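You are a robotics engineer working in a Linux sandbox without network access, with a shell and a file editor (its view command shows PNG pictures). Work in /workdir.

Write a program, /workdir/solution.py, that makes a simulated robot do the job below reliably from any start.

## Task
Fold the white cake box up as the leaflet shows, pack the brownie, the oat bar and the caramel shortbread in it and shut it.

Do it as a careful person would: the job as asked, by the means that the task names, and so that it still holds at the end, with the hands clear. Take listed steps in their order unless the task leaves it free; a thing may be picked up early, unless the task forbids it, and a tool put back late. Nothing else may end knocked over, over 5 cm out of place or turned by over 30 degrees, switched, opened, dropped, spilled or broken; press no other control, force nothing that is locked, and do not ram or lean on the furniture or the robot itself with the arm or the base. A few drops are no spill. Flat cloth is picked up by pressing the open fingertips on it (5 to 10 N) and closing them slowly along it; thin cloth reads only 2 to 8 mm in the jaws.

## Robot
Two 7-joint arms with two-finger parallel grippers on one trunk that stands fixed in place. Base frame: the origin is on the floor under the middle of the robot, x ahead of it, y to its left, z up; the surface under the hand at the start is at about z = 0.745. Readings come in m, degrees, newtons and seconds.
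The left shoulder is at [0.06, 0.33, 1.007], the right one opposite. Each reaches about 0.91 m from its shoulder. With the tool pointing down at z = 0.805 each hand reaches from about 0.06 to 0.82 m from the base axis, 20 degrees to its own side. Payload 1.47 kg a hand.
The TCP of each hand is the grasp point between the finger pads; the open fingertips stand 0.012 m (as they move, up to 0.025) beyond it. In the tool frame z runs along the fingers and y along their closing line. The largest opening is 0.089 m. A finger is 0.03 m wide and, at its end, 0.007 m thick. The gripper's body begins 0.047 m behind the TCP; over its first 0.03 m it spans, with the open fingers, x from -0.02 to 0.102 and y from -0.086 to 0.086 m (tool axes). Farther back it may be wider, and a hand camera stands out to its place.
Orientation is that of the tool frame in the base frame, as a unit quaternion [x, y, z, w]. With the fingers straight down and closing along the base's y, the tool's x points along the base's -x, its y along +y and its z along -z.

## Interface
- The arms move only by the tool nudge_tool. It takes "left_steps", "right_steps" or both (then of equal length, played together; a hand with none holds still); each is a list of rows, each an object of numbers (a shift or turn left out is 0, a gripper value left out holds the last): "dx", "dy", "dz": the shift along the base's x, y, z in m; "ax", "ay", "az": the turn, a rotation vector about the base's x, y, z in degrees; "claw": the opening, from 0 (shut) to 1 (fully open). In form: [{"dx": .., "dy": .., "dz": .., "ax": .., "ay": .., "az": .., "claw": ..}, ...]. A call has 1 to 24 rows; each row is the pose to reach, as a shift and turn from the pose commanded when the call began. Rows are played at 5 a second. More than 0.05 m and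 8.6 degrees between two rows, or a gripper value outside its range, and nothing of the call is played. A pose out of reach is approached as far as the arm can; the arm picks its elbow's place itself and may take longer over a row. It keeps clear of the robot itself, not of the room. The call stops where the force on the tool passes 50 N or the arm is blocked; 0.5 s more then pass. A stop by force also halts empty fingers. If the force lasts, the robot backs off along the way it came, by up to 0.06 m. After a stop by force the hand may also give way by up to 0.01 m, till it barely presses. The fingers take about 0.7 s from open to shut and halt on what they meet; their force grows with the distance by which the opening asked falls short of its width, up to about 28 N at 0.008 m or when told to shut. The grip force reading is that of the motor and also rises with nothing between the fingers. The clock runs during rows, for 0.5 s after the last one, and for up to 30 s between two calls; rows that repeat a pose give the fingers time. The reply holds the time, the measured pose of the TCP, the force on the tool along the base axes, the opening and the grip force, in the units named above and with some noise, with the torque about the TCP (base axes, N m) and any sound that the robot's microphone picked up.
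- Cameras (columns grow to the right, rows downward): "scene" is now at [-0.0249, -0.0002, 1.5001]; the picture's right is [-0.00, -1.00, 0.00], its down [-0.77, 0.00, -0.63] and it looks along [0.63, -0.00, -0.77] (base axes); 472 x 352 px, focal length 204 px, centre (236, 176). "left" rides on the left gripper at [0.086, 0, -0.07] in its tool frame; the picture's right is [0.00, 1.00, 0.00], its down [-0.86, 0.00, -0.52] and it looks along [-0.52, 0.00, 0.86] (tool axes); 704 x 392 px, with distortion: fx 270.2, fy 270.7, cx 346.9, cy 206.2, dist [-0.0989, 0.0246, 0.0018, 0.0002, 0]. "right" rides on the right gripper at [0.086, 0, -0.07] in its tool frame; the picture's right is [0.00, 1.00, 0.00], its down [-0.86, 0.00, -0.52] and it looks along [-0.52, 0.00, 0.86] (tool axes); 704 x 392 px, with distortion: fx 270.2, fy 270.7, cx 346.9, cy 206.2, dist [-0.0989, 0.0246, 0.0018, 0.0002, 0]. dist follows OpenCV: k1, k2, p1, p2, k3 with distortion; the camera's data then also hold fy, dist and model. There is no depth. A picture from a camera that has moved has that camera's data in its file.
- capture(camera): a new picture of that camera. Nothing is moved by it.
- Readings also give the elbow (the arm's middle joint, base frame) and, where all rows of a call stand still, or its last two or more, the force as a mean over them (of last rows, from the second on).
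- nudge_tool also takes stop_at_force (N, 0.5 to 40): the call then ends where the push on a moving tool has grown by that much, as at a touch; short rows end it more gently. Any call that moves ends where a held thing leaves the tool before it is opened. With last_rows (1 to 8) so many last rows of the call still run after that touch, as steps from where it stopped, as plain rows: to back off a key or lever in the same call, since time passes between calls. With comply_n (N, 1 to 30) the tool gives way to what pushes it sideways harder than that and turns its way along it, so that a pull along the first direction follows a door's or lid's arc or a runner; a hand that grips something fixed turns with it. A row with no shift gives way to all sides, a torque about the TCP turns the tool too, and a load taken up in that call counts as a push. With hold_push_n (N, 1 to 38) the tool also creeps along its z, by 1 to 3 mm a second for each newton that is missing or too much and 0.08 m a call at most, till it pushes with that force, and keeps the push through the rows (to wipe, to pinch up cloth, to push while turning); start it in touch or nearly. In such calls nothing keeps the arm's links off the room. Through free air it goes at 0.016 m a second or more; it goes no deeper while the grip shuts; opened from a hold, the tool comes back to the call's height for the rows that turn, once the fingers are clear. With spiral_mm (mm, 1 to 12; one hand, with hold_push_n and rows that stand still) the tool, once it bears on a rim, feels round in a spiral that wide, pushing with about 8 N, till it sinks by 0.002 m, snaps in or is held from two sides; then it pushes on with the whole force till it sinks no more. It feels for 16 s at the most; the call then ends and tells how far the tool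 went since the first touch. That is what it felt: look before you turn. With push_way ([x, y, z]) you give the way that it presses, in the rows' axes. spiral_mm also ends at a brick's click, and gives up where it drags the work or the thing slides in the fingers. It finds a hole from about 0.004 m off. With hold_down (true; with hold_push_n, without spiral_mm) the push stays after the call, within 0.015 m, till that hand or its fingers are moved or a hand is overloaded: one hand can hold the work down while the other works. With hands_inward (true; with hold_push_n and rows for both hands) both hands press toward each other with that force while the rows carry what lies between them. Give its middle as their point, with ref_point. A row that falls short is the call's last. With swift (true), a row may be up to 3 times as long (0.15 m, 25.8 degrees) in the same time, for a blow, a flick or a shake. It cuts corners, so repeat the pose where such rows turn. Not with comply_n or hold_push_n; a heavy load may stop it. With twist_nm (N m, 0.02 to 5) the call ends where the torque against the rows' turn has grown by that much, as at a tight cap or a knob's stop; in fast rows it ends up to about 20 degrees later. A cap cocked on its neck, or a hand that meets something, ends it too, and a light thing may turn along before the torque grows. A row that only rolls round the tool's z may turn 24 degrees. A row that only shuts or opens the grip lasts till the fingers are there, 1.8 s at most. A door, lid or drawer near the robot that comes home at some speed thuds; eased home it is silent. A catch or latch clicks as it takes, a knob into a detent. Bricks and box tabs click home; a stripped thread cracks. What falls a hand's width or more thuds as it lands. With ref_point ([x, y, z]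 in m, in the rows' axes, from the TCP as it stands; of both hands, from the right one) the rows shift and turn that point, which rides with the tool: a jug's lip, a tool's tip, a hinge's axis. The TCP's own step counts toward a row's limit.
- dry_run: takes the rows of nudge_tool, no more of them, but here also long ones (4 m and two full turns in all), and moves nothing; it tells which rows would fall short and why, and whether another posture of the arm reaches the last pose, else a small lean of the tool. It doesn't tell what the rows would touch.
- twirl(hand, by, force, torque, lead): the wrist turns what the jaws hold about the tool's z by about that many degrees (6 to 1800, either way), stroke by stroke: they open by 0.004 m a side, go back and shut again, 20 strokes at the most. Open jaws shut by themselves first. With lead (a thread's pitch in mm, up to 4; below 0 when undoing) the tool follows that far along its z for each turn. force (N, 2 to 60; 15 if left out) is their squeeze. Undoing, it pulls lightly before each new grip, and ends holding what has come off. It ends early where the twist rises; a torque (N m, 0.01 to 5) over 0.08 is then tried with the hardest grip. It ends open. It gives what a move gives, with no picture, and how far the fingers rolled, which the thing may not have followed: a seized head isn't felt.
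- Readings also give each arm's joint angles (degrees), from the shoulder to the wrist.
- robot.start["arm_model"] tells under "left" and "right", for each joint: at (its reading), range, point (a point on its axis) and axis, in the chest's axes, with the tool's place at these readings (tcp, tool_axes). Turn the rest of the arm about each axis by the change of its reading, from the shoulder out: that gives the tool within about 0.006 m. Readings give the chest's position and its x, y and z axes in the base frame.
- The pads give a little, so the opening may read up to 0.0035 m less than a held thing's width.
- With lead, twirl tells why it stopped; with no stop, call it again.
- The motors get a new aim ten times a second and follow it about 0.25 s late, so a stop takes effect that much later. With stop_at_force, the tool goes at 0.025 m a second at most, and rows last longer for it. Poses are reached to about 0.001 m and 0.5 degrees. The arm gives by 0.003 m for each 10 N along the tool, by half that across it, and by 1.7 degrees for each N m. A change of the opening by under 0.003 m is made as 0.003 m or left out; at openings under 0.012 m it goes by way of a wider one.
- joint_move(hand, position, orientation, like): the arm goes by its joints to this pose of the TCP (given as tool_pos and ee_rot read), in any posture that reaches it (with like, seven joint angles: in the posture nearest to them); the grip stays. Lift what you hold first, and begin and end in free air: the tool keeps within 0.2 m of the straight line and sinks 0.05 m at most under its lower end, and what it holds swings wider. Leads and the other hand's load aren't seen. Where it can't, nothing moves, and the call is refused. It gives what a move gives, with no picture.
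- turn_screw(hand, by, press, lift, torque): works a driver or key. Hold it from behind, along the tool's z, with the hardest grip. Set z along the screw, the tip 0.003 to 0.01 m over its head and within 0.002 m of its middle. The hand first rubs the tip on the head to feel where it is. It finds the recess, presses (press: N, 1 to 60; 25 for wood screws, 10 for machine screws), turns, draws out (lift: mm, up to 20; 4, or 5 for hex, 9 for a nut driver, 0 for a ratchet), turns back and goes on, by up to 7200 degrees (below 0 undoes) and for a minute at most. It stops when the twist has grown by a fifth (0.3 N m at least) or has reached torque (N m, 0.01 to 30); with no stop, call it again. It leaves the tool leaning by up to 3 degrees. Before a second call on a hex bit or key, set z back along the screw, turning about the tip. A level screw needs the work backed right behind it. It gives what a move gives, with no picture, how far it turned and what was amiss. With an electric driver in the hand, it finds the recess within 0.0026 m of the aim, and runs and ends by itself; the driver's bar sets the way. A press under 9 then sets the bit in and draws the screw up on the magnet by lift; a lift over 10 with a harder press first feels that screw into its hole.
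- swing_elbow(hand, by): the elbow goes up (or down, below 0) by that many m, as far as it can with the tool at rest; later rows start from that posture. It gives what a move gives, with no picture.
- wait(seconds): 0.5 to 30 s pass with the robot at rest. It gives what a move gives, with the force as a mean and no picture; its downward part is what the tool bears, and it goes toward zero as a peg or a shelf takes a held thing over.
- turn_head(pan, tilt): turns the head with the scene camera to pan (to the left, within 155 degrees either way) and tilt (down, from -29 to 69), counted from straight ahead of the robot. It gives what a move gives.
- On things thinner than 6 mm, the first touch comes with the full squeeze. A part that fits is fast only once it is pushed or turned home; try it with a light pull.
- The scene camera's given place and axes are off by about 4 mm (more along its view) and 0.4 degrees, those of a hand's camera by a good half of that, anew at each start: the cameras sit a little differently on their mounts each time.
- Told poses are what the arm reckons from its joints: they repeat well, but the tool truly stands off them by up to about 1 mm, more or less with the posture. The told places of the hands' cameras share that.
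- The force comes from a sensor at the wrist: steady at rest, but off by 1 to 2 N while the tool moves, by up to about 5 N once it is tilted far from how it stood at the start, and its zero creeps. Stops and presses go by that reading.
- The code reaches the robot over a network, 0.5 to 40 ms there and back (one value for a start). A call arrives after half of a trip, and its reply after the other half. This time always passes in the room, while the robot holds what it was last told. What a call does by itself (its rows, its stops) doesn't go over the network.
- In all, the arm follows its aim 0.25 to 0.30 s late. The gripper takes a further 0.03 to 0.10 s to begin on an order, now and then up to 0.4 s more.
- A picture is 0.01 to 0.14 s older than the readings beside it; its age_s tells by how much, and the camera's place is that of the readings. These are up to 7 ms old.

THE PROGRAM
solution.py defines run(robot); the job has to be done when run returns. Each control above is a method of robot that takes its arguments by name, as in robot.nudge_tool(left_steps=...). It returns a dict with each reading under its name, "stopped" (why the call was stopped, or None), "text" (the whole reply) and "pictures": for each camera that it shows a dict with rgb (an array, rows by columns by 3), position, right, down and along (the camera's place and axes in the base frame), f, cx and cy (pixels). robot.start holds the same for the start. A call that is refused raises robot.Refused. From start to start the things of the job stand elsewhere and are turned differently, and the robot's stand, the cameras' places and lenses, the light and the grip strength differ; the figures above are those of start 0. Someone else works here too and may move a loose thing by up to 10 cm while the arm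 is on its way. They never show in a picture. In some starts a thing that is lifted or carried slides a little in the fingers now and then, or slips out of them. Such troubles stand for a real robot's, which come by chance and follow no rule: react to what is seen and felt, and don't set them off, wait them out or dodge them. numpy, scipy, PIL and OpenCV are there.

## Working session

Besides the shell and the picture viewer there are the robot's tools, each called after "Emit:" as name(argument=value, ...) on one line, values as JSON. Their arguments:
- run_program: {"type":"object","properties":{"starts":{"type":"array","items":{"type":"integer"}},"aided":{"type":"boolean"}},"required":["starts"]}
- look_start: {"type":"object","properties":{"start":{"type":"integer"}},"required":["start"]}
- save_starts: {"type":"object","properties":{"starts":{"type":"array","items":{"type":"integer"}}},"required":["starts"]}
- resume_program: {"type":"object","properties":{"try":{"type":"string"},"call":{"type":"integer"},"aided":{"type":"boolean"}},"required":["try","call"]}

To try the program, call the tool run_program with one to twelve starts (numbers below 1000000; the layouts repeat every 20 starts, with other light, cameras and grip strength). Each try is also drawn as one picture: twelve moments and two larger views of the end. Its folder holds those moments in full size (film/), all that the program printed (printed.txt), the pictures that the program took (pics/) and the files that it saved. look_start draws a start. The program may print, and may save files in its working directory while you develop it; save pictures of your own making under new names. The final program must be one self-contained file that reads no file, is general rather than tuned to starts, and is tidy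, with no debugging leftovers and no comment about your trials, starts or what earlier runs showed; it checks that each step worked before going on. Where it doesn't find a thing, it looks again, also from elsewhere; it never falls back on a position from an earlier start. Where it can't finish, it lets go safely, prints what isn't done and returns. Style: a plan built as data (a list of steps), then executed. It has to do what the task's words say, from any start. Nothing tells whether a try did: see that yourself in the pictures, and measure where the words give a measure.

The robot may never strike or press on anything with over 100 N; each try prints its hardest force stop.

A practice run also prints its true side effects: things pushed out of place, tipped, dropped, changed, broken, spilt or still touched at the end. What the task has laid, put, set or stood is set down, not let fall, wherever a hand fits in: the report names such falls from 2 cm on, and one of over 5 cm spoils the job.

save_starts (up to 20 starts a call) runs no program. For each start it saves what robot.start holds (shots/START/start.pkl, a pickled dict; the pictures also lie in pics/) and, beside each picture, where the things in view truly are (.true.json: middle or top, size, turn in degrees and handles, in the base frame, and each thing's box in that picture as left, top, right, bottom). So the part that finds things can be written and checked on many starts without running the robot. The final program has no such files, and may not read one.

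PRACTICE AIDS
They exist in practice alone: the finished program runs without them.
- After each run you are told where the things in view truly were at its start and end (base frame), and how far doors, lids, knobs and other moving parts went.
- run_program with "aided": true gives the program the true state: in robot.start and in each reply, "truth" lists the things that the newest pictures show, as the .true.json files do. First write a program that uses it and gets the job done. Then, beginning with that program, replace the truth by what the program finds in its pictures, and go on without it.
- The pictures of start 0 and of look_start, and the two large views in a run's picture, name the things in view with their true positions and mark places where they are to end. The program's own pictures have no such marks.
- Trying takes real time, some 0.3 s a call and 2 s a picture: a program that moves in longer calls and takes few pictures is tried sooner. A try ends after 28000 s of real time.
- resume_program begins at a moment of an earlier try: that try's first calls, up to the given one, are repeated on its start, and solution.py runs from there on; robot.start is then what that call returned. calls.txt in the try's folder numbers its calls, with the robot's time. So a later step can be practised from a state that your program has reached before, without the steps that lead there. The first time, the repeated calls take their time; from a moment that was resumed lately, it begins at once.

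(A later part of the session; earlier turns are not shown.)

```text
truly, at the end (base frame, m): white cake box middle [0.487, 0.161, 0.746], turned -1.0 degrees; white cake box wall top middle [0.486, 0.073, 0.798], turned to 78.3 degrees (shut 90.0, open 0.0); white cake box front wall middle [0.486, 0.07, 0.772], turned to 89.6 degrees (shut 90.0, open 0.0); white cake box lid flap middle [0.486, 0.08, 0.775], turned to 89.7 degrees (shut 90.0, open 0.0); white cake box back wall middle [0.488, 0.253, 0.772], turned to 90.0 degrees (shut 90.0, open 0.0); white cake box inner wall middle [0.486, 0.077, 0.774], turned to 100.8 degrees (shut 90.0, open 0.0); white cake box right front ear middle [0.543, 0.072, 0.772], turned to 89.6 degrees (shut 90.0, open 0.0); white cake box right back ear middle [0.546, 0.249, 0.772], turned to 89.6 degrees (shut 90.0, open 0.0); white cake box lid middle [0.487, 0.166, 0.797], turned to 90.5 degrees (shut 90.0, open 0.0); white cake box left lid wing middle [0.405, 0.164, 0.777], turned to 90.2 degrees (shut 90.0, open 0.0); white cake box right lid wing middle [0.568, 0.162, 0.777], turned to 92.3 degrees (shut 90.0, open 0.0); white cake box left side middle [0.4, 0.162, 0.772], turned to 89.2 degrees (shut 90.0, open 0.0); white cake box right side middle [0.574, 0.16, 0.772], turned to 89.2 degrees (shut 90.0, open 0.0); serving slate middle [0.543, -0.167, 0.749], turned 7.0 degrees
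truly, parts that move: white cake box left side turns from 90 (shut) to 0 (open) degrees: 0 at the start, -1.1 to 161.3 on the way, 89.2 at the end; white cake box left front ear turns from 90 (shut) to 0 (open) degrees: -0 at the start, -78.6 to 157.6 on the way, 89.7 at the end; white cake box front wall turns from 90 (shut) to 0 (open) degrees: -0 at the start, -0 to 90.6 on the way, 89.6 at the end; white cake box left back ear turns from 90 (shut) to 0 (open) degrees: 0 at the start, -78.6 to 156.5 on the way, 89.6 at the end; white cake box wall top turns from 90 (shut) to 0 (open) degrees: -0 at the start, -0 to 80.3 on the way, 78.3 at the end; white cake box back wall turns from 90 (shut) to 0 (open) degrees: -0 at the start, -0.8 to 90.5 on the way, 90 at the end; white cake box inner wall turns from 90 (shut) to 0 (open) degrees: 0 at the start, 0 to 125.5 on the way, 100.8 at the end; white cake box right side turns from 90 (shut) to 0 (open) degrees: 0 at the start, 0 to 160.6 on the way, 89.2 at the end
The cakes are packed and the box is shut.

start 406: the program ran to its end; ended at 829 s after 524 calls; force stops 0; side effects: none; picture: runs/089_start406/film.png
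truly, at the start (base frame, m): white cake box middle [0.463, 0.082, 0.746], turned 8.0 degrees; brownie middle [0.655, -0.241, 0.765], turned -70.0 degrees; white cake box inside top [0.463, 0.084, 0.748], turned 8.0 degrees; oat bar middle [0.742, -0.217, 0.764], turned -77.0 degrees; caramel shortbread middle [0.828, -0.193, 0.764], turned -72.0 degrees; white cake box back wall middle [0.447, 0.198, 0.746], turned to -0.0 degrees (shut 90.0, open 0.0); white cake box left side middle [0.352, 0.067, 0.746], turned to 0.0 degrees (shut 90.0, open 0.0); white cake box left back ear middle [0.336, 0.182, 0.746], turned to 0.0 degrees (shut 90.0, open 0.0); white cake box right side middle [0.574, 0.098, 0.746], turned to 0.0 degrees (shut 90.0, open 0.0); white cake box right back ear middle [0.558, 0.213, 0.746], turned to 0.0 degrees (shut 90.0, open 0.0); white cake box front wall middle [0.479, -0.034, 0.746], turned to -0.0 degrees (shut 90.0, open 0.0); white cake box lid middle [0.431, 0.309, 0.746], turned to 0.0 degrees (shut 90.0, open 0.0); white cake box left front ear middle [0.368, -0.05, 0.746], turned to -0.0 degrees (shut 90.0, open 0.0); white cake box left lid wing middle [0.33, 0.298, 0.746], turned to 0.0 degrees (shut 90.0, open 0.0); white cake box wall top middle [0.483, -0.063, 0.746], turned to -0.0 degrees (shut 90.0, open 0.0); white cake box right front ear middle [0.59, -0.019, 0.746], turned to -0.0 degrees (shut 90.0, open 0.0)
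truly, at the end (base frame, m): white cake box middle [0.467, 0.152, 0.746], turned 1.0 degrees; white cake box wall top middle [0.469, 0.063, 0.798], turned to 81.4 degrees (shut 90.0, open 0.0); white cake box lid flap middle [0.469, 0.07, 0.777], turned to 90.2 degrees (shut 90.0, open 0.0); white cake box front wall middle [0.469, 0.06, 0.772], turned to 89.5 degrees (shut 90.0, open 0.0); white cake box back wall middle [0.466, 0.243, 0.772], turned to 90.0 degrees (shut 90.0, open 0.0); white cake box inner wall middle [0.469, 0.067, 0.773], turned to 97.7 degrees (shut 90.0, open 0.0); white cake box right front ear middle [0.526, 0.064, 0.772], turned to 89.6 degrees (shut 90.0, open 0.0); white cake box right back ear middle [0.525, 0.241, 0.772], turned to 89.6 degrees (shut 90.0, open 0.0); white cake box lid middle [0.467, 0.156, 0.798], turned to 89.9 degrees (shut 90.0, open 0.0); white cake box right lid wing middle [0.549, 0.154, 0.778], turned to 92.0 degrees (shut 90.0, open 0.0); white cake box right side middle [0.554, 0.153, 0.772], turned to 89.2 degrees (shut 90.0, open 0.0); white cake box left side middle [0.381, 0.15, 0.772], turned to 89.2 degrees (shut 90.0, open 0.0); cake box leaflet middle [0.763, 0.206, 0.878], turned -88.0 degrees; serving slate middle [0.742, -0.217, 0.749], turned -74.0 degrees
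truly, parts that move: white cake box back wall turns from 90 (shut) to 0 (open) degrees: -0 at the start, -1.1 to 90.5 on the way, 90 at the end; white cake box left side turns from 90 (shut) to 0 (open) degrees: 0 at the start, 0 to 161.2 on the way, 89.2 at the end; white cake box left back ear turns from 90 (shut) to 0 (open) degrees: 0 at the start, -78.4 to 155.9 on the way, 89.6 at the end; white cake box right side turns from 90 (shut) to 0 (open) degrees: 0 at the start, 0 to 160.9 on the way, 89.2 at the end; white cake box right back ear turns from 90 (shut) to 0 (open) degrees: 0 at the start, -77.2 to 90 on the way, 89.6 at the end; white cake box front wall turns from 90 (shut) to 0 (open) degrees: -0 at the start, -0.1 to 90.6 on the way, 89.5 at the end; white cake box lid turns from 90 (shut) to 0 (open) degrees: 0 at the start, -0.4 to 89.9 on the way, 89.9 at the end; white cake box left front ear turns from 90 (shut) to 0 (open) degrees: -0 at the start, -78.4 to 157.6 on the way, 89.6 at the end
pack the oat bar: the oat bar has slipped out of the fingers
pack the caramel shortbread: the caramel shortbread has slipped out of the fingers
The cakes are packed and the box is shut.

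start 407: the program ran to its end; ended at 770 s after 493 calls; force stops 0; side effects: none; picture: runs/089_start407/film.png
truly, at the start (base frame, m): white cake box middle [0.448, 0.197, 0.746], turned -15.0 degrees; brownie middle [0.566, -0.061, 0.765], turned -164.0 degrees; white cake box inside top [0.448, 0.198, 0.748], turned -15.0 degrees; oat bar middle [0.585, -0.149, 0.764], turned -171.0 degrees; caramel shortbread middle [0.604, -0.237, 0.764], turned -166.0 degrees; serving slate middle [0.585, -0.149, 0.749], turned -168.0 degrees; white cake box inner wall middle [0.402, 0.028, 0.746], turned to 0.0 degrees (shut 90.0, open 0.0); white cake box front wall middle [0.417, 0.084, 0.746], turned to -0.0 degrees (shut 90.0, open 0.0); white cake box left side middle [0.34, 0.226, 0.746], turned to 0.0 degrees (shut 90.0, open 0.0); white cake box wall top middle [0.409, 0.056, 0.746], turned to -0.0 degrees (shut 90.0, open 0.0); white cake box right side middle [0.556, 0.167, 0.746], turned to 0.0 degrees (shut 90.0, open 0.0); white cake box left front ear middle [0.309, 0.113, 0.746], turned to -0.0 degrees (shut 90.0, open 0.0); white cake box right front ear middle [0.525, 0.054, 0.746], turned to -0.0 degrees (shut 90.0, open 0.0); white cake box back wall middle [0.479, 0.31, 0.746], turned to -0.0 degrees (shut 90.0, open 0.0); white cake box left back ear middle [0.371, 0.339, 0.746], turned to 0.0 degrees (shut 90.0, open 0.0); white cake box right back ear middle [0.587, 0.279, 0.746], turned to 0.0 degrees (shut 90.0, open 0.0)
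truly, at the end (base frame, m): white cake box middle [0.466, 0.152, 0.746], turned 0.0 degrees; white cake box wall top middle [0.466, 0.064, 0.798], turned to 79.6 degrees (shut 90.0, open 0.0); white cake box lid flap middle [0.466, 0.071, 0.776], turned to 90.0 degrees (shut 90.0, open 0.0); white cake box back wall middle [0.465, 0.244, 0.772], turned to 90.0 degrees (shut 90.0, open 0.0); white cake box front wall middle [0.466, 0.06, 0.772], turned to 89.5 degrees (shut 90.0, open 0.0); white cake box inner wall middle [0.466, 0.067, 0.774], turned to 99.5 degrees (shut 90.0, open 0.0); white cake box right front ear middle [0.524, 0.064, 0.772], turned to 89.6 degrees (shut 90.0, open 0.0); white cake box right back ear middle [0.523, 0.241, 0.772], turned to 89.6 degrees (shut 90.0, open 0.0); white cake box lid middle [0.465, 0.157, 0.797], turned to 90.1 degrees (shut 90.0, open 0.0); white cake box left lid wing middle [0.384, 0.153, 0.777], turned to 90.2 degrees (shut 90.0, open 0.0); white cake box right lid wing middle [0.547, 0.154, 0.777], turned to 91.0 degrees (shut 90.0, open 0.0); white cake box left side middle [0.379, 0.152, 0.772], turned to 89.2 degrees (shut 90.0, open 0.0); white cake box right side middle [0.552, 0.153, 0.772], turned to 89.2 degrees (shut 90.0, open 0.0); serving slate middle [0.585, -0.149, 0.749], turned -168.0 degrees; cake box leaflet middle [0.77, 0.255, 0.878], turned -100.0 degrees
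truly, parts that move: white cake box inner wall turns from 90 (shut) to 0 (open) degrees: 0 at the start, 0 to 124.4 on the way, 99.5 at the end; white cake box front wall turns from 90 (shut) to 0 (open) degrees: -0 at the start, -0 to 90.6 on the way, 89.5 at the end; white cake box left side turns from 90 (shut) to 0 (open) degrees: 0 at the start, 0 to 161 on the way, 89.2 at the end; white cake box wall top turns from 90 (shut) to 0 (open) degrees: -0 at the start, -0 to 81.8 on the way, 79.6 at the end; white cake box right side turns from 90 (shut) to 0 (open) degrees: 0 at the start, 0 to 160.7 on the way, 89.2 at the end; white cake box left front ear turns from 90 (shut) to 0 (open) degrees: -0 at the start, -77.8 to 156.9 on the way, 89.6 at the end; white cake box right front ear turns from 90 (shut) to 0 (open) degrees: -0 at the start, -76.8 to 90.2 on the way, 89.6 at the end; white cake box back wall turns from 90 (shut) to 0 (open) degrees: -0 at the start, -0.7 to 90.5 on the way, 90 at the end
The cakes are packed and the box is shut.

start 408: the program ran to its end; ended at 752 s after 478 calls; force stops 0; side effects: none; picture: runs/089_start408/film.png
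truly, at the start (base frame, m): white cake box middle [0.456, 0.067, 0.746], turned 45.0 degrees; brownie middle [0.434, -0.2, 0.765], turned -140.0 degrees; white cake box inside top [0.455, 0.068, 0.748], turned 45.0 degrees; oat bar middle [0.487, -0.273, 0.764], turned -147.0 degrees; caramel shortbread middle [0.54, -0.345, 0.764], turned -142.0 degrees; serving slate middle [0.487, -0.273, 0.749], turned -144.0 degrees; white cake box back wall middle [0.374, 0.15, 0.746], turned to -0.0 degrees (shut 90.0, open 0.0); white cake box right side middle [0.536, 0.146, 0.746], turned to -0.0 degrees (shut 90.0, open 0.0); white cake box right back ear middle [0.454, 0.229, 0.746], turned to 0.0 degrees (shut 90.0, open 0.0); white cake box left side middle [0.377, -0.012, 0.746], turned to 0.0 degrees (shut 90.0, open 0.0); white cake box front wall middle [0.539, -0.017, 0.746], turned to -0.0 degrees (shut 90.0, open 0.0); white cake box left back ear middle [0.295, 0.071, 0.746], turned to 0.0 degrees (shut 90.0, open 0.0); white cake box right front ear middle [0.619, 0.062, 0.746], turned to -0.0 degrees (shut 90.0, open 0.0); white cake box wall top middle [0.559, -0.037, 0.746], turned to -0.0 degrees (shut 90.0, open 0.0); white cake box lid middle [0.295, 0.23, 0.746], turned to -0.0 degrees (shut 90.0, open 0.0); white cake box left front ear middle [0.459, -0.095, 0.746], turned to -0.0 degrees (shut 90.0, open 0.0)
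truly, at the end (base frame, m): white cake box middle [0.432, 0.153, 0.746], turned 5.0 degrees; white cake box wall top middle [0.44, 0.065, 0.798], turned to 79.2 degrees (shut 90.0, open 0.0); white cake box front wall middle [0.44, 0.062, 0.772], turned to 89.5 degrees (shut 90.0, open 0.0); white cake box lid flap middle [0.439, 0.072, 0.775], turned to 89.7 degrees (shut 90.0, open 0.0); white cake box inner wall middle [0.439, 0.069, 0.774], turned to 99.9 degrees (shut 90.0, open 0.0); white cake box back wall middle [0.424, 0.245, 0.772], turned to 90.0 degrees (shut 90.0, open 0.0); white cake box right front ear middle [0.497, 0.07, 0.772], turned to 89.6 degrees (shut 90.0, open 0.0); white cake box right back ear middle [0.482, 0.247, 0.772], turned to 89.6 degrees (shut 90.0, open 0.0); white cake box lid middle [0.431, 0.158, 0.797], turned to 90.5 degrees (shut 90.0, open 0.0); white cake box right lid wing middle [0.513, 0.162, 0.777], turned to 91.3 degrees (shut 90.0, open 0.0); white cake box right side middle [0.518, 0.161, 0.772], turned to 89.2 degrees (shut 90.0, open 0.0); white cake box left side middle [0.345, 0.146, 0.772], turned to 89.2 degrees (shut 90.0, open 0.0); serving slate middle [0.487, -0.273, 0.749], turned -144.0 degrees; cake box leaflet middle [0.768, 0.139, 0.878], turned -75.0 degrees
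truly, parts that move: white cake box back wall turns from 90 (shut) to 0 (open) degrees: -0 at the start, -0.7 to 90.5 on the way, 90 at the end; white cake box right side turns from 90 (shut) to 0 (open) degrees: -0 at the start, -0 to 160.8 on the way, 89.2 at the end; white cake box right back ear turns from 90 (shut) to 0 (open) degrees: 0 at the start, -77.1 to 90.1 on the way, 89.6 at the end; white cake box left side turns from 90 (shut) to 0 (open) degrees: 0 at the start, 0 to 161.1 on the way, 89.2 at the end; white cake box front wall turns from 90 (shut) to 0 (open) degrees: -0 at the start, -0.1 to 90.6 on the way, 89.5 at the end; white cake box left back ear turns from 90 (shut) to 0 (open) degrees: 0 at the start, -77.9 to 157.4 on the way, 89.6 at the end; white cake box right front ear turns from 90 (shut) to 0 (open) degrees: -0 at the start, -77.1 to 90.8 on the way, 89.6 at the end; white cake box wall top turns from 90 (shut) to 0 (open) degrees: -0 at the start, -0 to 81.3 on the way, 79.2 at the end
The cakes are packed and the box is shut.

start 409: the program ran to its end; ended at 775 s after 474 calls; force stops 0; side effects: none; picture: runs/089_start409/film.png
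truly, at the start (base frame, m): white cake box middle [0.45, 0.085, 0.746], turned 1.0 degrees; brownie middle [0.52, -0.225, 0.765], turned -96.0 degrees; white cake box inside top [0.45, 0.087, 0.748], turned 1.0 degrees; oat bar middle [0.609, -0.241, 0.764], turned -103.0 degrees; caramel shortbread middle [0.697, -0.258, 0.764], turned -98.0 degrees; white cake box right side middle [0.563, 0.087, 0.746], turned to 0.0 degrees (shut 90.0, open 0.0); white cake box back wall middle [0.448, 0.202, 0.746], turned to -0.0 degrees (shut 90.0, open 0.0); white cake box left side middle [0.338, 0.083, 0.746], turned to -0.0 degrees (shut 90.0, open 0.0); white cake box front wall middle [0.453, -0.032, 0.746], turned to -0.0 degrees (shut 90.0, open 0.0); white cake box wall top middle [0.453, -0.061, 0.746], turned to -0.0 degrees (shut 90.0, open 0.0); white cake box right back ear middle [0.56, 0.204, 0.746], turned to 0.0 degrees (shut 90.0, open 0.0); white cake box left back ear middle [0.336, 0.2, 0.746], turned to 0.0 degrees (shut 90.0, open 0.0); white cake box right front ear middle [0.565, -0.03, 0.746], turned to -0.0 degrees (shut 90.0, open 0.0); white cake box left front ear middle [0.341, -0.035, 0.746], turned to -0.0 degrees (shut 90.0, open 0.0); white cake box inner wall middle [0.454, -0.09, 0.746], turned to 0.0 degrees (shut 90.0, open 0.0); white cake box lid middle [0.446, 0.314, 0.746], turned to 0.0 degrees (shut 90.0, open 0.0)
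truly, at the end (base frame, m): white cake box middle [0.493, 0.139, 0.746], turned 1.0 degrees; white cake box wall top middle [0.494, 0.051, 0.798], turned to 79.6 degrees (shut 90.0, open 0.0); white cake box lid flap middle [0.494, 0.058, 0.776], turned to 90.1 degrees (shut 90.0, open 0.0); white cake box front wall middle [0.494, 0.047, 0.772], turned to 89.5 degrees (shut 90.0, open 0.0); white cake box back wall middle [0.491, 0.231, 0.772], turned to 90.0 degrees (shut 90.0, open 0.0); white cake box inner wall middle [0.494, 0.054, 0.774], turned to 99.5 degrees (shut 90.0, open 0.0); white cake box right front ear middle [0.552, 0.051, 0.772], turned to 89.6 degrees (shut 90.0, open 0.0); white cake box right back ear middle [0.55, 0.228, 0.772], turned to 89.6 degrees (shut 90.0, open 0.0); white cake box lid middle [0.493, 0.144, 0.797], turned to 90.1 degrees (shut 90.0, open 0.0); white cake box left lid wing middle [0.411, 0.139, 0.777], turned to 90.2 degrees (shut 90.0, open 0.0); white cake box right lid wing middle [0.574, 0.142, 0.777], turned to 90.3 degrees (shut 90.0, open 0.0); white cake box right side middle [0.579, 0.14, 0.772], turned to 89.2 degrees (shut 90.0, open 0.0); white cake box left side middle [0.406, 0.138, 0.772], turned to 89.2 degrees (shut 90.0, open 0.0); serving slate middle [0.609, -0.241, 0.749], turned -100.0 degrees; cake box leaflet middle [0.843, 0.228, 0.878], turned -88.0 degrees
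truly, parts that move: white cake box right side turns from 90 (shut) to 0 (open) degrees: 0 at the start, 0 to 160.7 on the way, 89.2 at the end; white cake box back wall turns from 90 (shut) to 0 (open) degrees: -0 at the start, -0.9 to 90.5 on the way, 90 at the end; white cake box left side turns from 90 (shut) to 0 (open) degrees: -0 at the start, -0 to 161.2 on the way, 89.2 at the end; white cake box front wall turns from 90 (shut) to 0 (open) degrees: -0 at the start, -0.1 to 90.6 on the way, 89.5 at the end; white cake box wall top turns from 90 (shut) to 0 (open) degrees: -0 at the start, -0 to 81.9 on the way, 79.6 at the end; white cake box right back ear turns from 90 (shut) to 0 (open) degrees: 0 at the start, -76.6 to 130.2 on the way, 89.6 at the end; white cake box left back ear turns from 90 (shut) to 0 (open) degrees: 0 at the start, -78.5 to 155.4 on the way, 89.6 at the end; white cake box right front ear turns from 90 (shut) to 0 (open) degrees: -0 at the start, -76.6 to 90.6 on the way, 89.6 at the end
fold the far back ear in: the far back ear stands at 84 degrees
The cakes are packed and the box is shut.

start 410: the program ran to its end; ended at 777 s after 477 calls; force stops 0; side effects: none; picture: runs/089_start410/film.png
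truly, at the start (base frame, m): white cake box middle [0.496, -0.081, 0.746], turned 4.0 degrees; brownie middle [0.831, -0.34, 0.765], turned 86.0 degrees; white cake box inside top [0.495, -0.079, 0.748], turned 4.0 degrees; oat bar middle [0.742, -0.327, 0.764], turned 79.0 degrees; caramel shortbread middle [0.653, -0.314, 0.764], turned 84.0 degrees; white cake box inner wall middle [0.507, -0.255, 0.746], turned to 0.0 degrees (shut 90.0, open 0.0); white cake box wall top middle [0.506, -0.227, 0.746], turned to -0.0 degrees (shut 90.0, open 0.0); white cake box back wall middle [0.488, 0.036, 0.746], turned to -0.0 degrees (shut 90.0, open 0.0); white cake box front wall middle [0.504, -0.198, 0.746], turned to -0.0 degrees (shut 90.0, open 0.0); white cake box right back ear middle [0.599, 0.043, 0.746], turned to 0.0 degrees (shut 90.0, open 0.0); white cake box left front ear middle [0.392, -0.206, 0.746], turned to -0.0 degrees (shut 90.0, open 0.0); white cake box right side middle [0.607, -0.073, 0.746], turned to 0.0 degrees (shut 90.0, open 0.0); white cake box left back ear middle [0.376, 0.028, 0.746], turned to 0.0 degrees (shut 90.0, open 0.0); white cake box left side middle [0.384, -0.089, 0.746], turned to 0.0 degrees (shut 90.0, open 0.0); white cake box lid middle [0.48, 0.148, 0.746], turned to 0.0 degrees (shut 90.0, open 0.0); white cake box right lid wing middle [0.581, 0.158, 0.746], turned to 0.0 degrees (shut 90.0, open 0.0)
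truly, at the end (base frame, m): white cake box middle [0.492, 0.141, 0.746], turned 0.0 degrees; white cake box wall top middle [0.492, 0.053, 0.798], turned to 78.4 degrees (shut 90.0, open 0.0); white cake box lid flap middle [0.492, 0.06, 0.776], turned to 89.9 degrees (shut 90.0, open 0.0); white cake box back wall middle [0.492, 0.233, 0.772], turned to 90.0 degrees (shut 90.0, open 0.0); white cake box front wall middle [0.492, 0.05, 0.772], turned to 89.6 degrees (shut 90.0, open 0.0); white cake box inner wall middle [0.492, 0.057, 0.774], turned to 100.6 degrees (shut 90.0, open 0.0); white cake box right front ear middle [0.549, 0.053, 0.772], turned to 89.6 degrees (shut 90.0, open 0.0); white cake box right back ear middle [0.55, 0.23, 0.772], turned to 89.6 degrees (shut 90.0, open 0.0); white cake box lid middle [0.492, 0.146, 0.797], turned to 90.2 degrees (shut 90.0, open 0.0); white cake box left lid wing middle [0.41, 0.143, 0.777], turned to 90.1 degrees (shut 90.0, open 0.0); white cake box right lid wing middle [0.574, 0.143, 0.777], turned to 91.0 degrees (shut 90.0, open 0.0); white cake box left side middle [0.405, 0.142, 0.772], turned to 89.2 degrees (shut 90.0, open 0.0); white cake box right side middle [0.579, 0.141, 0.772], turned to 89.2 degrees (shut 90.0, open 0.0); cake box leaflet middle [0.827, 0.136, 0.878], turned -84.0 degrees
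truly, parts that move: white cake box inner wall turns from 90 (shut) to 0 (open) degrees: 0 at the start, 0 to 126.1 on the way, 100.6 at the end; white cake box wall top turns from 90 (shut) to 0 (open) degrees: -0 at the start, -0 to 80.5 on the way, 78.4 at the end; white cake box back wall turns from 90 (shut) to 0 (open) degrees: -0 at the start, -0.6 to 90.5 on the way, 90 at the end; white cake box front wall turns from 90 (shut) to 0 (open) degrees: -0 at the start, -0.1 to 90.6 on the way, 89.6 at the end; white cake box right back ear turns from 90 (shut) to 0 (open) degrees: 0 at the start, -77.3 to 90.1 on the way, 89.6 at the end; white cake box left front ear turns from 90 (shut) to 0 (open) degrees: -0 at the start, -78.7 to 157.8 on the way, 89.6 at the end; white cake box right side turns from 90 (shut) to 0 (open) degrees: 0 at the start, 0 to 160.8 on the way, 89.2 at the end; white cake box left back ear turns from 90 (shut) to 0 (open) degrees: 0 at the start, -78.7 to 156.5 on the way, 89.6 at the end
The cakes are packed and the box is shut.

start 411: the program ran to its end; ended at 771 s after 497 calls; force stops 0; side effects: none; picture: runs/089_start411/film.png
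truly, at the start (base frame, m): white cake box middle [0.521, 0.221, 0.746], turned -7.0 degrees; brownie middle [0.682, -0.188, 0.765], turned 55.0 degrees; white cake box inside top [0.521, 0.222, 0.748], turned -7.0 degrees; oat bar middle [0.611, -0.132, 0.764], turned 48.0 degrees; caramel shortbread middle [0.541, -0.075, 0.764], turned 53.0 degrees; white cake box left side middle [0.41, 0.235, 0.746], turned to 0.0 degrees (shut 90.0, open 0.0); white cake box left front ear middle [0.395, 0.119, 0.746], turned to -0.0 degrees (shut 90.0, open 0.0); white cake box front wall middle [0.506, 0.104, 0.746], turned to -0.0 degrees (shut 90.0, open 0.0); white cake box wall top middle [0.502, 0.076, 0.746], turned to -0.0 degrees (shut 90.0, open 0.0); white cake box inner wall middle [0.499, 0.048, 0.746], turned to 0.0 degrees (shut 90.0, open 0.0); white cake box left back ear middle [0.425, 0.351, 0.746], turned to 0.0 degrees (shut 90.0, open 0.0); white cake box back wall middle [0.536, 0.337, 0.746], turned to -0.0 degrees (shut 90.0, open 0.0); serving slate middle [0.611, -0.132, 0.749], turned 51.0 degrees; white cake box right side middle [0.632, 0.206, 0.746], turned to 0.0 degrees (shut 90.0, open 0.0); white cake box right front ear middle [0.617, 0.09, 0.746], turned to -0.0 degrees (shut 90.0, open 0.0); white cake box right back ear middle [0.647, 0.322, 0.746], turned to 0.0 degrees (shut 90.0, open 0.0)
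truly, at the end (base frame, m): white cake box middle [0.482, 0.154, 0.746], turned 2.0 degrees; white cake box wall top middle [0.485, 0.065, 0.798], turned to 77.9 degrees (shut 90.0, open 0.0); white cake box back wall middle [0.479, 0.245, 0.772], turned to 90.0 degrees (shut 90.0, open 0.0); white cake box lid flap middle [0.485, 0.072, 0.777], turned to 90.2 degrees (shut 90.0, open 0.0); white cake box front wall middle [0.485, 0.062, 0.772], turned to 89.6 degrees (shut 90.0, open 0.0); white cake box inner wall middle [0.485, 0.069, 0.774], turned to 101.2 degrees (shut 90.0, open 0.0); white cake box right front ear middle [0.542, 0.067, 0.772], turned to 89.6 degrees (shut 90.0, open 0.0); white cake box right back ear middle [0.537, 0.244, 0.772], turned to 89.6 degrees (shut 90.0, open 0.0); white cake box lid middle [0.482, 0.159, 0.798], turned to 90.0 degrees (shut 90.0, open 0.0); white cake box left lid wing middle [0.4, 0.153, 0.778], turned to 90.6 degrees (shut 90.0, open 0.0); white cake box right lid wing middle [0.563, 0.158, 0.778], turned to 91.5 degrees (shut 90.0, open 0.0); white cake box left side middle [0.395, 0.151, 0.772], turned to 89.2 degrees (shut 90.0, open 0.0); white cake box right side middle [0.569, 0.156, 0.772], turned to 89.2 degrees (shut 90.0, open 0.0); serving slate middle [0.611, -0.132, 0.749], turned 51.0 degrees; cake box leaflet middle [0.839, 0.301, 0.878], turned -84.0 degrees
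truly, parts that move: white cake box left side turns from 90 (shut) to 0 (open) degrees: 0 at the start, -0.6 to 161.1 on the way, 89.2 at the end; white cake box left front ear turns from 90 (shut) to 0 (open) degrees: -0 at the start, -78.3 to 157.6 on the way, 89.6 at the end; white cake box front wall turns from 90 (shut) to 0 (open) degrees: -0 at the start, -0.1 to 90.6 on the way, 89.6 at the end; white cake box wall top turns from 90 (shut) to 0 (open) degrees: -0 at the start, -0 to 80 on the way, 77.9 at the end; white cake box inner wall turns from 90 (shut) to 0 (open) degrees: 0 at the start, 0 to 126 on the way, 101.2 at the end; white cake box left back ear turns from 90 (shut) to 0 (open) degrees: 0 at the start, -78.2 to 155 on the way, 89.6 at the end; white cake box back wall turns from 90 (shut) to 0 (open) degrees: -0 at the start, -1 to 90.5 on the way, 90 at the end; white cake box right side turns from 90 (shut) to 0 (open) degrees: 0 at the start, 0 to 160.6 on the way, 89.2 at the end
The cakes are packed and the box is shut.
```

View /workdir/runs/089_start406/film.png

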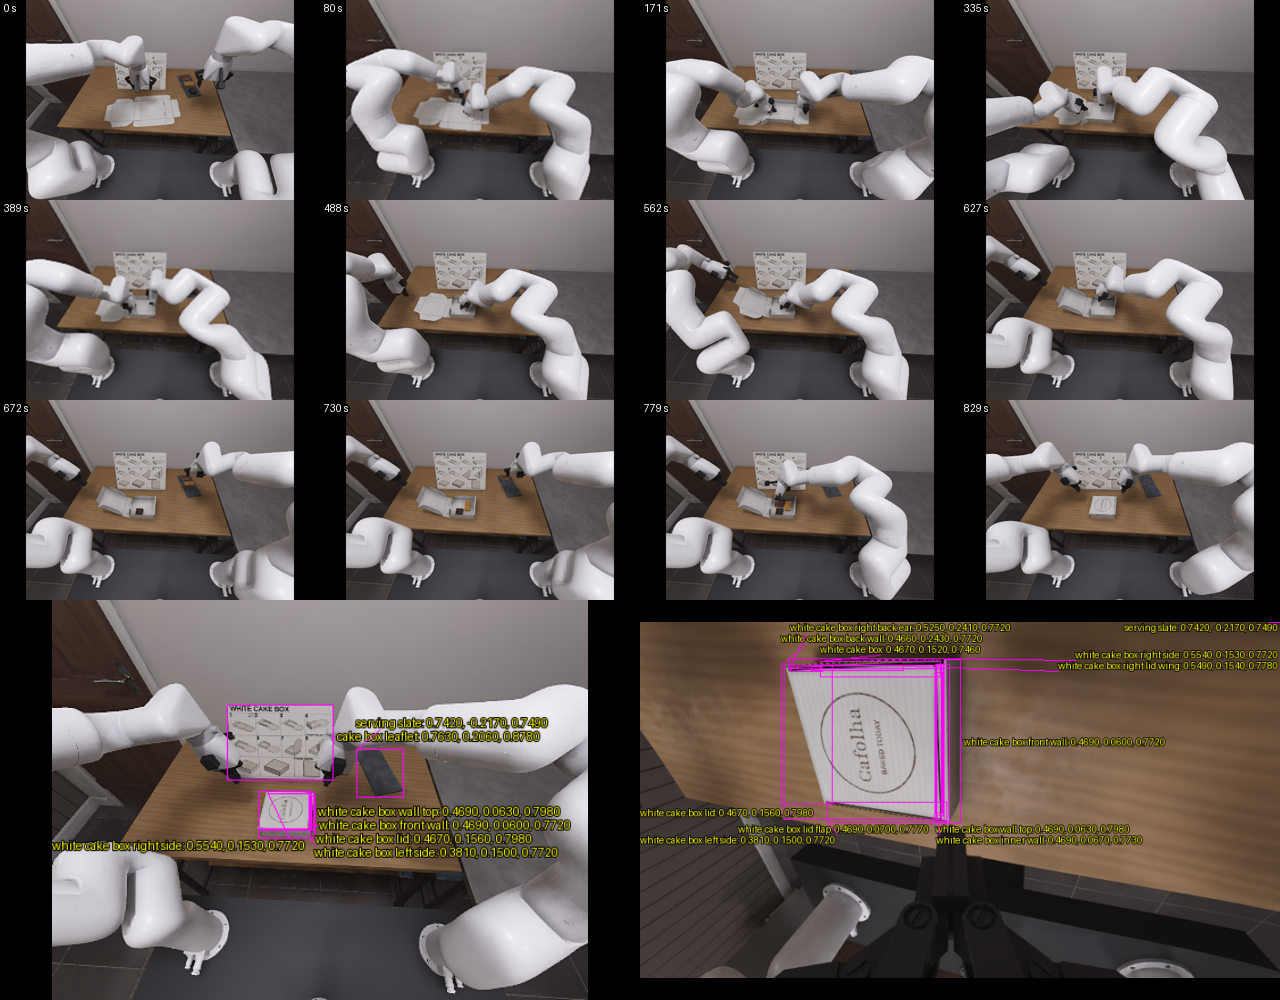

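```bash
cd /workdir && ls runs/089_start400 && ls runs/089_start400/pics | wc -l && ls runs/089_start400/pics | tail -12 && head -5 runs/089_start400/calls.txt | cut -c1-200 && cat runs/089_start400/printed.txt
```

```text
calls.txt
film
film.png
pics
printed.txt
solution.py
356
497_left.json
497_left.png
498_right.json
498_right.png
499_scene.json
499_scene.png
510_left.json
510_left.png
511_right.json
511_right.png
512_scene.json
512_scene.png
1 1.4 s nudge_tool
2 1.4 s capture
3 1.4 s capture
4 2.2 s nudge_tool
5 7.5 s joint_move
fold the near back ear in: the near back ear stands at -58 degrees
The cakes are packed and the box is shut.
```

```bash
cd /workdir && cat > mont.py <<'E'
import sys,glob,re,json,numpy as np
from PIL import Image,ImageDraw
runs=sorted(sum((glob.glob('runs/'+a+'*') for a in sys.argv[1:]),[]))
W,H=264,147
im=Image.new('RGB',(W*6,H*((len(runs)+2)//3)))
for i,r in enumerate(runs):
    rs=sorted(glob.glob(r+'/pics/*_right.png'),key=lambda p:int(p.split('/')[-1].split('_')[0]))
    # last right picture taken right before a full look (after last set-down)
    num=[int(p.split('/')[-1].split('_')[0]) for p in rs]
    scene={int(p.split('/')[-1].split('_')[0]) for p in glob.glob(r+'/pics/*_scene.png')}
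    lone=[p for p,n in zip(rs,num) if n+1 not in scene]
    for k,p in enumerate((lone[-1],rs[-1])):
        t=Image.open(p).convert('RGB').resize((W,H)); ImageDraw.Draw(t).text((2,2),r[-8:],fill=(255,255,0))
        im.paste(t,((i%3*2+k)*W,i//3*H))
im.save('view/mont.png')
E
python3 mont.py 089_
```

```text
(no output)
```

View /workdir/view/mont.png

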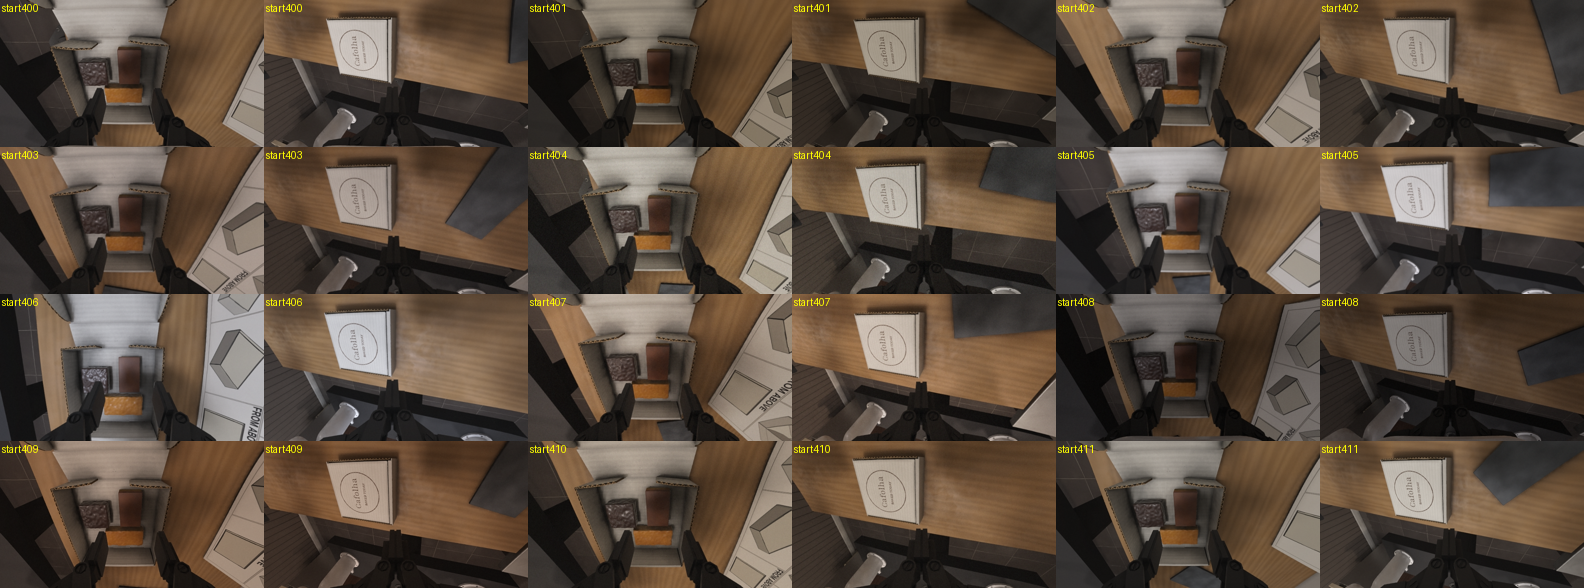

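```bash
cd /workdir; awk '{print $1,$2,$4}' runs/089_start400/calls.txt | awk '$2>330 && $2<470' | tr '\n' ';' | sed 's/nudge_tool/n/g;s/capture/c/g'; echo; ls runs/089_start400/pics | grep scene.png | tr '\n' ' '
```

```text
198 330.3 n;199 331.3 n;200 332.0 n;201 333.2 n;202 334.3 n;203 337.1 n;204 338.6 n;205 340.7 n;206 342.4 n;207 342.5 c;208 342.5 c;209 342.5 c;210 346.2 n;211 350.1 n;212 350.1 c;213 350.1 c;214 350.2 c;215 352.1 n;216 355.2 n;217 356.6 n;218 357.3 n;219 357.4 c;220 357.4 c;221 357.4 c;222 361.4 n;223 369.3 n;224 374.7 n;225 380.0 n;226 382.6 n;227 387.1 n;228 391.7 n;229 396.2 n;230 399.2 n;231 399.2 c;232 399.2 c;233 399.3 c;234 401.4 n;235 401.4 c;236 401.4 c;237 401.5 c;238 405.4 n;239 408.7 n;240 414.1 n;241 419.4 n;242 422.0 n;243 426.5 n;244 431.1 n;245 435.6 n;246 437.8 n;247 437.8 c;248 437.9 c;249 437.9 c;250 439.9 n;251 440.0 c;252 440.0 c;253 440.1 c;254 444.0 n;255 447.4 n;256 452.8 n;257 458.1 n;258 460.7 n;259 466.0 n;
000_scene.png 011_scene.png 019_scene.png 031_scene.png 043_scene.png 049_scene.png 057_scene.png 087_scene.png 096_scene.png 104_scene.png 130_scene.png 138_scene.png 145_scene.png 158_scene.png 162_scene.png 175_scene.png 179_scene.png 183_scene.png 197_scene.png 206_scene.png 209_scene.png 239_scene.png 244_scene.png 251_scene.png 264_scene.png 268_scene.png 281_scene.png 285_scene.png 298_scene.png 304_scene.png 311_scene.png 322_scene.png 327_scene.png 338_scene.png 342_scene.png 351_scene.png 359_scene.png 364_scene.png 375_scene.png 383_scene.png 387_scene.png 398_scene.png 404_scene.png 418_scene.png 428_scene.png 434_scene.png 447_scene.png 457_scene.png 463_scene.png 476_scene.png 486_scene.png 491_scene.png 499_scene.png 512_scene.png 
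```

```bash
cd /workdir && python3 - <<'E'
from PIL import Image
r='runs/089_start400/pics/'
im=Image.new('RGB',(704*2+472,392*2))
for j,n in enumerate((251,264)):
    im.paste(Image.open(r+f'{n-2}_left.png'),(0,392*j)); im.paste(Image.open(r+f'{n-1}_right.png'),(704,392*j)); im.paste(Image.open(r+f'{n}_scene.png'),(1408,392*j))
im.save('view/a.png')
E
cat dev/aid.py | head -120
```

```text
# ======== development aids (never part of the final program)
import pickle, time, base64, traceback
np.set_printoptions(precision=1, suppress=True, linewidth=200)
LOG = open("log.txt", "w"); DATA = []; STATES = {}
def log(*a): print(*a, file=LOG, flush=True)
TRUE = {"left side": "near side", "right side": "far side", "lid flap": "tuck", "left lid wing": "near wing", "right lid wing": "far wing",
        "left front ear": "near front ear", "right front ear": "far front ear", "left back ear": "near back ear", "right back ear": "far back ear"}
def ab(n): return {"lid": "lid", "tuck": "T", "far wing": "fWg", "near wing": "nWg"}.get(n) or "".join(w[0] if w in ("near", "far") else w[0].upper() for w in n.split())
class Truth:
    T = {}; A = {}; pose = None; cakes = {}; calls = 0; step = ""; shown = {}; fresh = {}
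    @classmethod
    def see(c, r):
        T = {t["name"].replace("white cake box ", ""): t for t in r.get("truth", [])}
        c.fresh = T; c.T = {**c.T, **T}
        c.A.update({TRUE.get(n, n): t["now"] for n, t in T.items() if "now" in t})
        for n in CAKES:
            if n in T: c.cakes[n] = np.r_[np.array(T[n]["centre"][:2]) * 1000, T[n]["foot_top_z"][0] * 1000, T[n]["yaw"], T[n]["tilt"]]
    @classmethod
    def frame(c, T):
        P = {"left side": (-86.5, 0), "right side": (86.5, 0), "front wall": (0, -91.6), "back wall": (0, 91.6)}
        A, B = [], []
        if "white cake box" in T: A.append((0, 0)); B.append(T["white cake box"]["centre"][:2])
        for n, p in P.items():
            if n in T: A.append(p); B.append(T[n]["pivot"][:2])
        w, l = c.A.get("back wall", 0), c.A.get("lid", 0); y = 91.6 + 51 * cs(w)[0]
        if "lid" in T: A.append((0, y)); B.append(T["lid"]["pivot"][:2])
        if "lid flap" in T: A.append((0, y + 173.2 * cs(w + l)[0])); B.append(T["lid flap"]["pivot"][:2])
        if len(A) < 2: return None
        A = np.array(A, float); B = np.array(B) * 1000; a = A - A.mean(0); b = B - B.mean(0)
        yaw = np.degrees(np.arctan2((a[:, 0] * b[:, 1] - a[:, 1] * b[:, 0]).sum(), (a * b).sum()))
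        return np.r_[B.mean(0) - turn("z", yaw).apply(np.r_[A.mean(0), 0])[:2], yaw]
_call = Arms.call
def call(self, control, **k):
    stopped = _call(self, control, **k); Truth.calls += 1; Truth.see(self.reply)
    if control != "capture":
        hs = [h for h in HANDS if h + "_steps" in k or k.get("hand") == h]
        ch = {n: v for n, v in Truth.A.items() if abs(v - Truth.shown.get(n, 0)) > 0.9}; Truth.shown.update(ch)
        b = Truth.fresh.get("white cake box")
        extra = [l[:75] if 'as much' in l else l[:200] for l in self.reply["text"].split("\n") if not l.startswith(("t:", "left_", "right_", "chest", "head pan", "stops so far")) and "joints allow" not in l]
        log(f"{Truth.calls:4d} {self.reply['t']:.0f}s", *[f"{h[0].upper()} {self.tip(h)} F{self.force(h)} w{self.measured(h).width:.1f}/{self.reply[h+'_grasp_force']:.0f} j{self.reply[h+'_joint angles'][0]:.0f}/{self.reply[h+'_joint angles'][6]:.0f}" for h in hs],
            " ".join(f"{ab(n)}={v:.0f}" for n, v in ch.items()), f"|{self.local(np.array(b['centre'])*1000).round().astype(int)} t{b['tilt']}" if b else "", *extra)
    return stopped
Arms.call = call
def views(self, *cameras):
    out = []
    for camera in cameras:
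        r = self.robot.capture(camera=camera); p = r["pictures"][camera]; Truth.calls += 1; Truth.see(r)
        v = View(camera, p, self.balls(camera), self.mounts[camera]); out.append(v)
        v.raw = dict(name=camera, call=Truth.calls, meta={k: x for k, x in p.items() if k != "rgb"}, balls=v.balls, png=cv2.imencode(".png", p["rgb"])[1], truth=Truth.fresh)
    Truth.views = out
    return out
Job.views = views
def true_box(job, vs):
    T = {}
    for v in vs[-3:]: T.update(v.raw["truth"])
    pose = Truth.frame(T)
    return {**job.box, **Truth.A, **(dict(zip(POSE, pose)) if pose is not None else {})}
def record(job, kind, args, vs, prior):
    DATA.append(dict(kind=kind, step=Truth.step, args=args, prior=prior, views=[v.raw for v in vs], box=true_box(job, vs), cakes=dict(Truth.cakes), mounts=dict(job.mounts),
                     reply={k: x for k, x in job.reply.items() if k not in ("pictures", "truth")}, aims={h: (a.position, a.rotation.as_quat(), a.width) for h, a in job.aims.items()}))
_look, _find = Job.look, Job.find_blank
def look(self, folds=(), or_unmoved=False):
    prior = {**self.box, **dict(folds)}; t = time.process_time(); ok = True
    try: _look(self, folds, or_unmoved)
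    except Trouble: ok = False; raise
    finally:
        vs = Truth.views; record(self, "look", tuple(folds), vs, prior); T = DATA[-1]["box"]; DATA[-1]["found"] = dict(self.box)
        log("   look", "" if ok else "FAILED", self.pose, "err", self.pose - [T[k] for k in POSE], "%.2f" % support(vs, self.box).mean(), *[f"{ab(n)}={T[n]:.1f}{self.box[n]-T[n]:+.1f}" for n in folds], "%.1fs" % (time.process_time() - t))
        if MODE == "truth": self.box = T
def find_blank(self, vs):
    try: return _find(self, vs)
    finally:
        record(self, "blank", (), vs, dict(self.box)); T = DATA[-1]["box"]
        log("   blank", self.pose, "err", self.pose - [T[k] for k in POSE], [round(np.r_[support([v], self.box), 0].mean(), 2) for v in vs])
_look_for = Job.look_for
def look_for(self, name, middle, reach, least=0.38):
    others = later(name); ok = _look_for(self, name, middle, reach, least); record(self, "cakes", (name, middle, reach), Truth.views, dict(self.box)); DATA[-1]["wood"] = self.table.colour
    log("   cake", name, ok, self.cakes.get(name), "true", Truth.cakes.get(name), name in Truth.fresh, *[f"| {self.cakes[o] - Truth.cakes[o][:4] if o in self.cakes else None}" for o in others])
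    return ok
Job.look, Job.find_blank, Job.look_for = look, find_blank, look_for
def run(robot):
    job = Job(robot); Truth.see(robot.start); first = 0
    if STATE:
        s = pickle.loads(base64.b64decode(STATE)); first = s["number"]; Truth.calls = s["calls"]; Truth.A = s["A"]; Truth.cakes = s["tc"]
        job.box, job.mounts, job.cakes, job.vacated = s["box"], s["mounts"], s["cakes"], s.get("vacated")
        job.aims = {h: Aim(p, Rotation.from_quat(q), w) for h, (p, q, w) in s["aims"].items()}
        job.work_place = s.get("work")
        if s["table"]: job.table = Table.__new__(Table); job.table.__dict__.update(s["table"])
        job.pinned = PINS[s["pin"]] if s["pin"] is not None else None
    try:
        for number, step in list(enumerate(PLAN))[first:STOP]:
            STATES[number] = pickle.dumps(dict(number=number, calls=Truth.calls, A=Truth.A, tc=Truth.cakes, box=job.box, mounts=job.mounts, cakes=job.cakes, vacated=job.vacated, work=job.work_place, table=job.table and job.table.__dict__,
                aims={h: (a.position, a.rotation.as_quat(), a.width) for h, a in job.aims.items()}, pin=[p is job.pinned for p in PINS].index(True) if job.pinned else None))
            Truth.step = step.name; log(f"== {number} {step.name} (after call {Truth.calls})")
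            if not carry_out(job, step):
                job.let_go(); print("FAILED", number, step.name); break
        else: print("END", STOP)
    except Exception as e:
        log(traceback.format_exc()); print("CRASH", repr(e)[:100])
    finally:
        pickle.dump(DATA, open("data.pkl", "wb")); pickle.dump(STATES, open("states.pkl", "wb"))
PINS = [SIDE_PINS[1], SIDE_PINS[-1], FRONT_PIN, DRAG_PINS["right"], BACK_PIN, LID_PIN]
_print = print
def print(*a, **k):
    _print(*a, **k)
    if "file" not in k: _print("!!!!", *a, file=LOG, flush=True)
```

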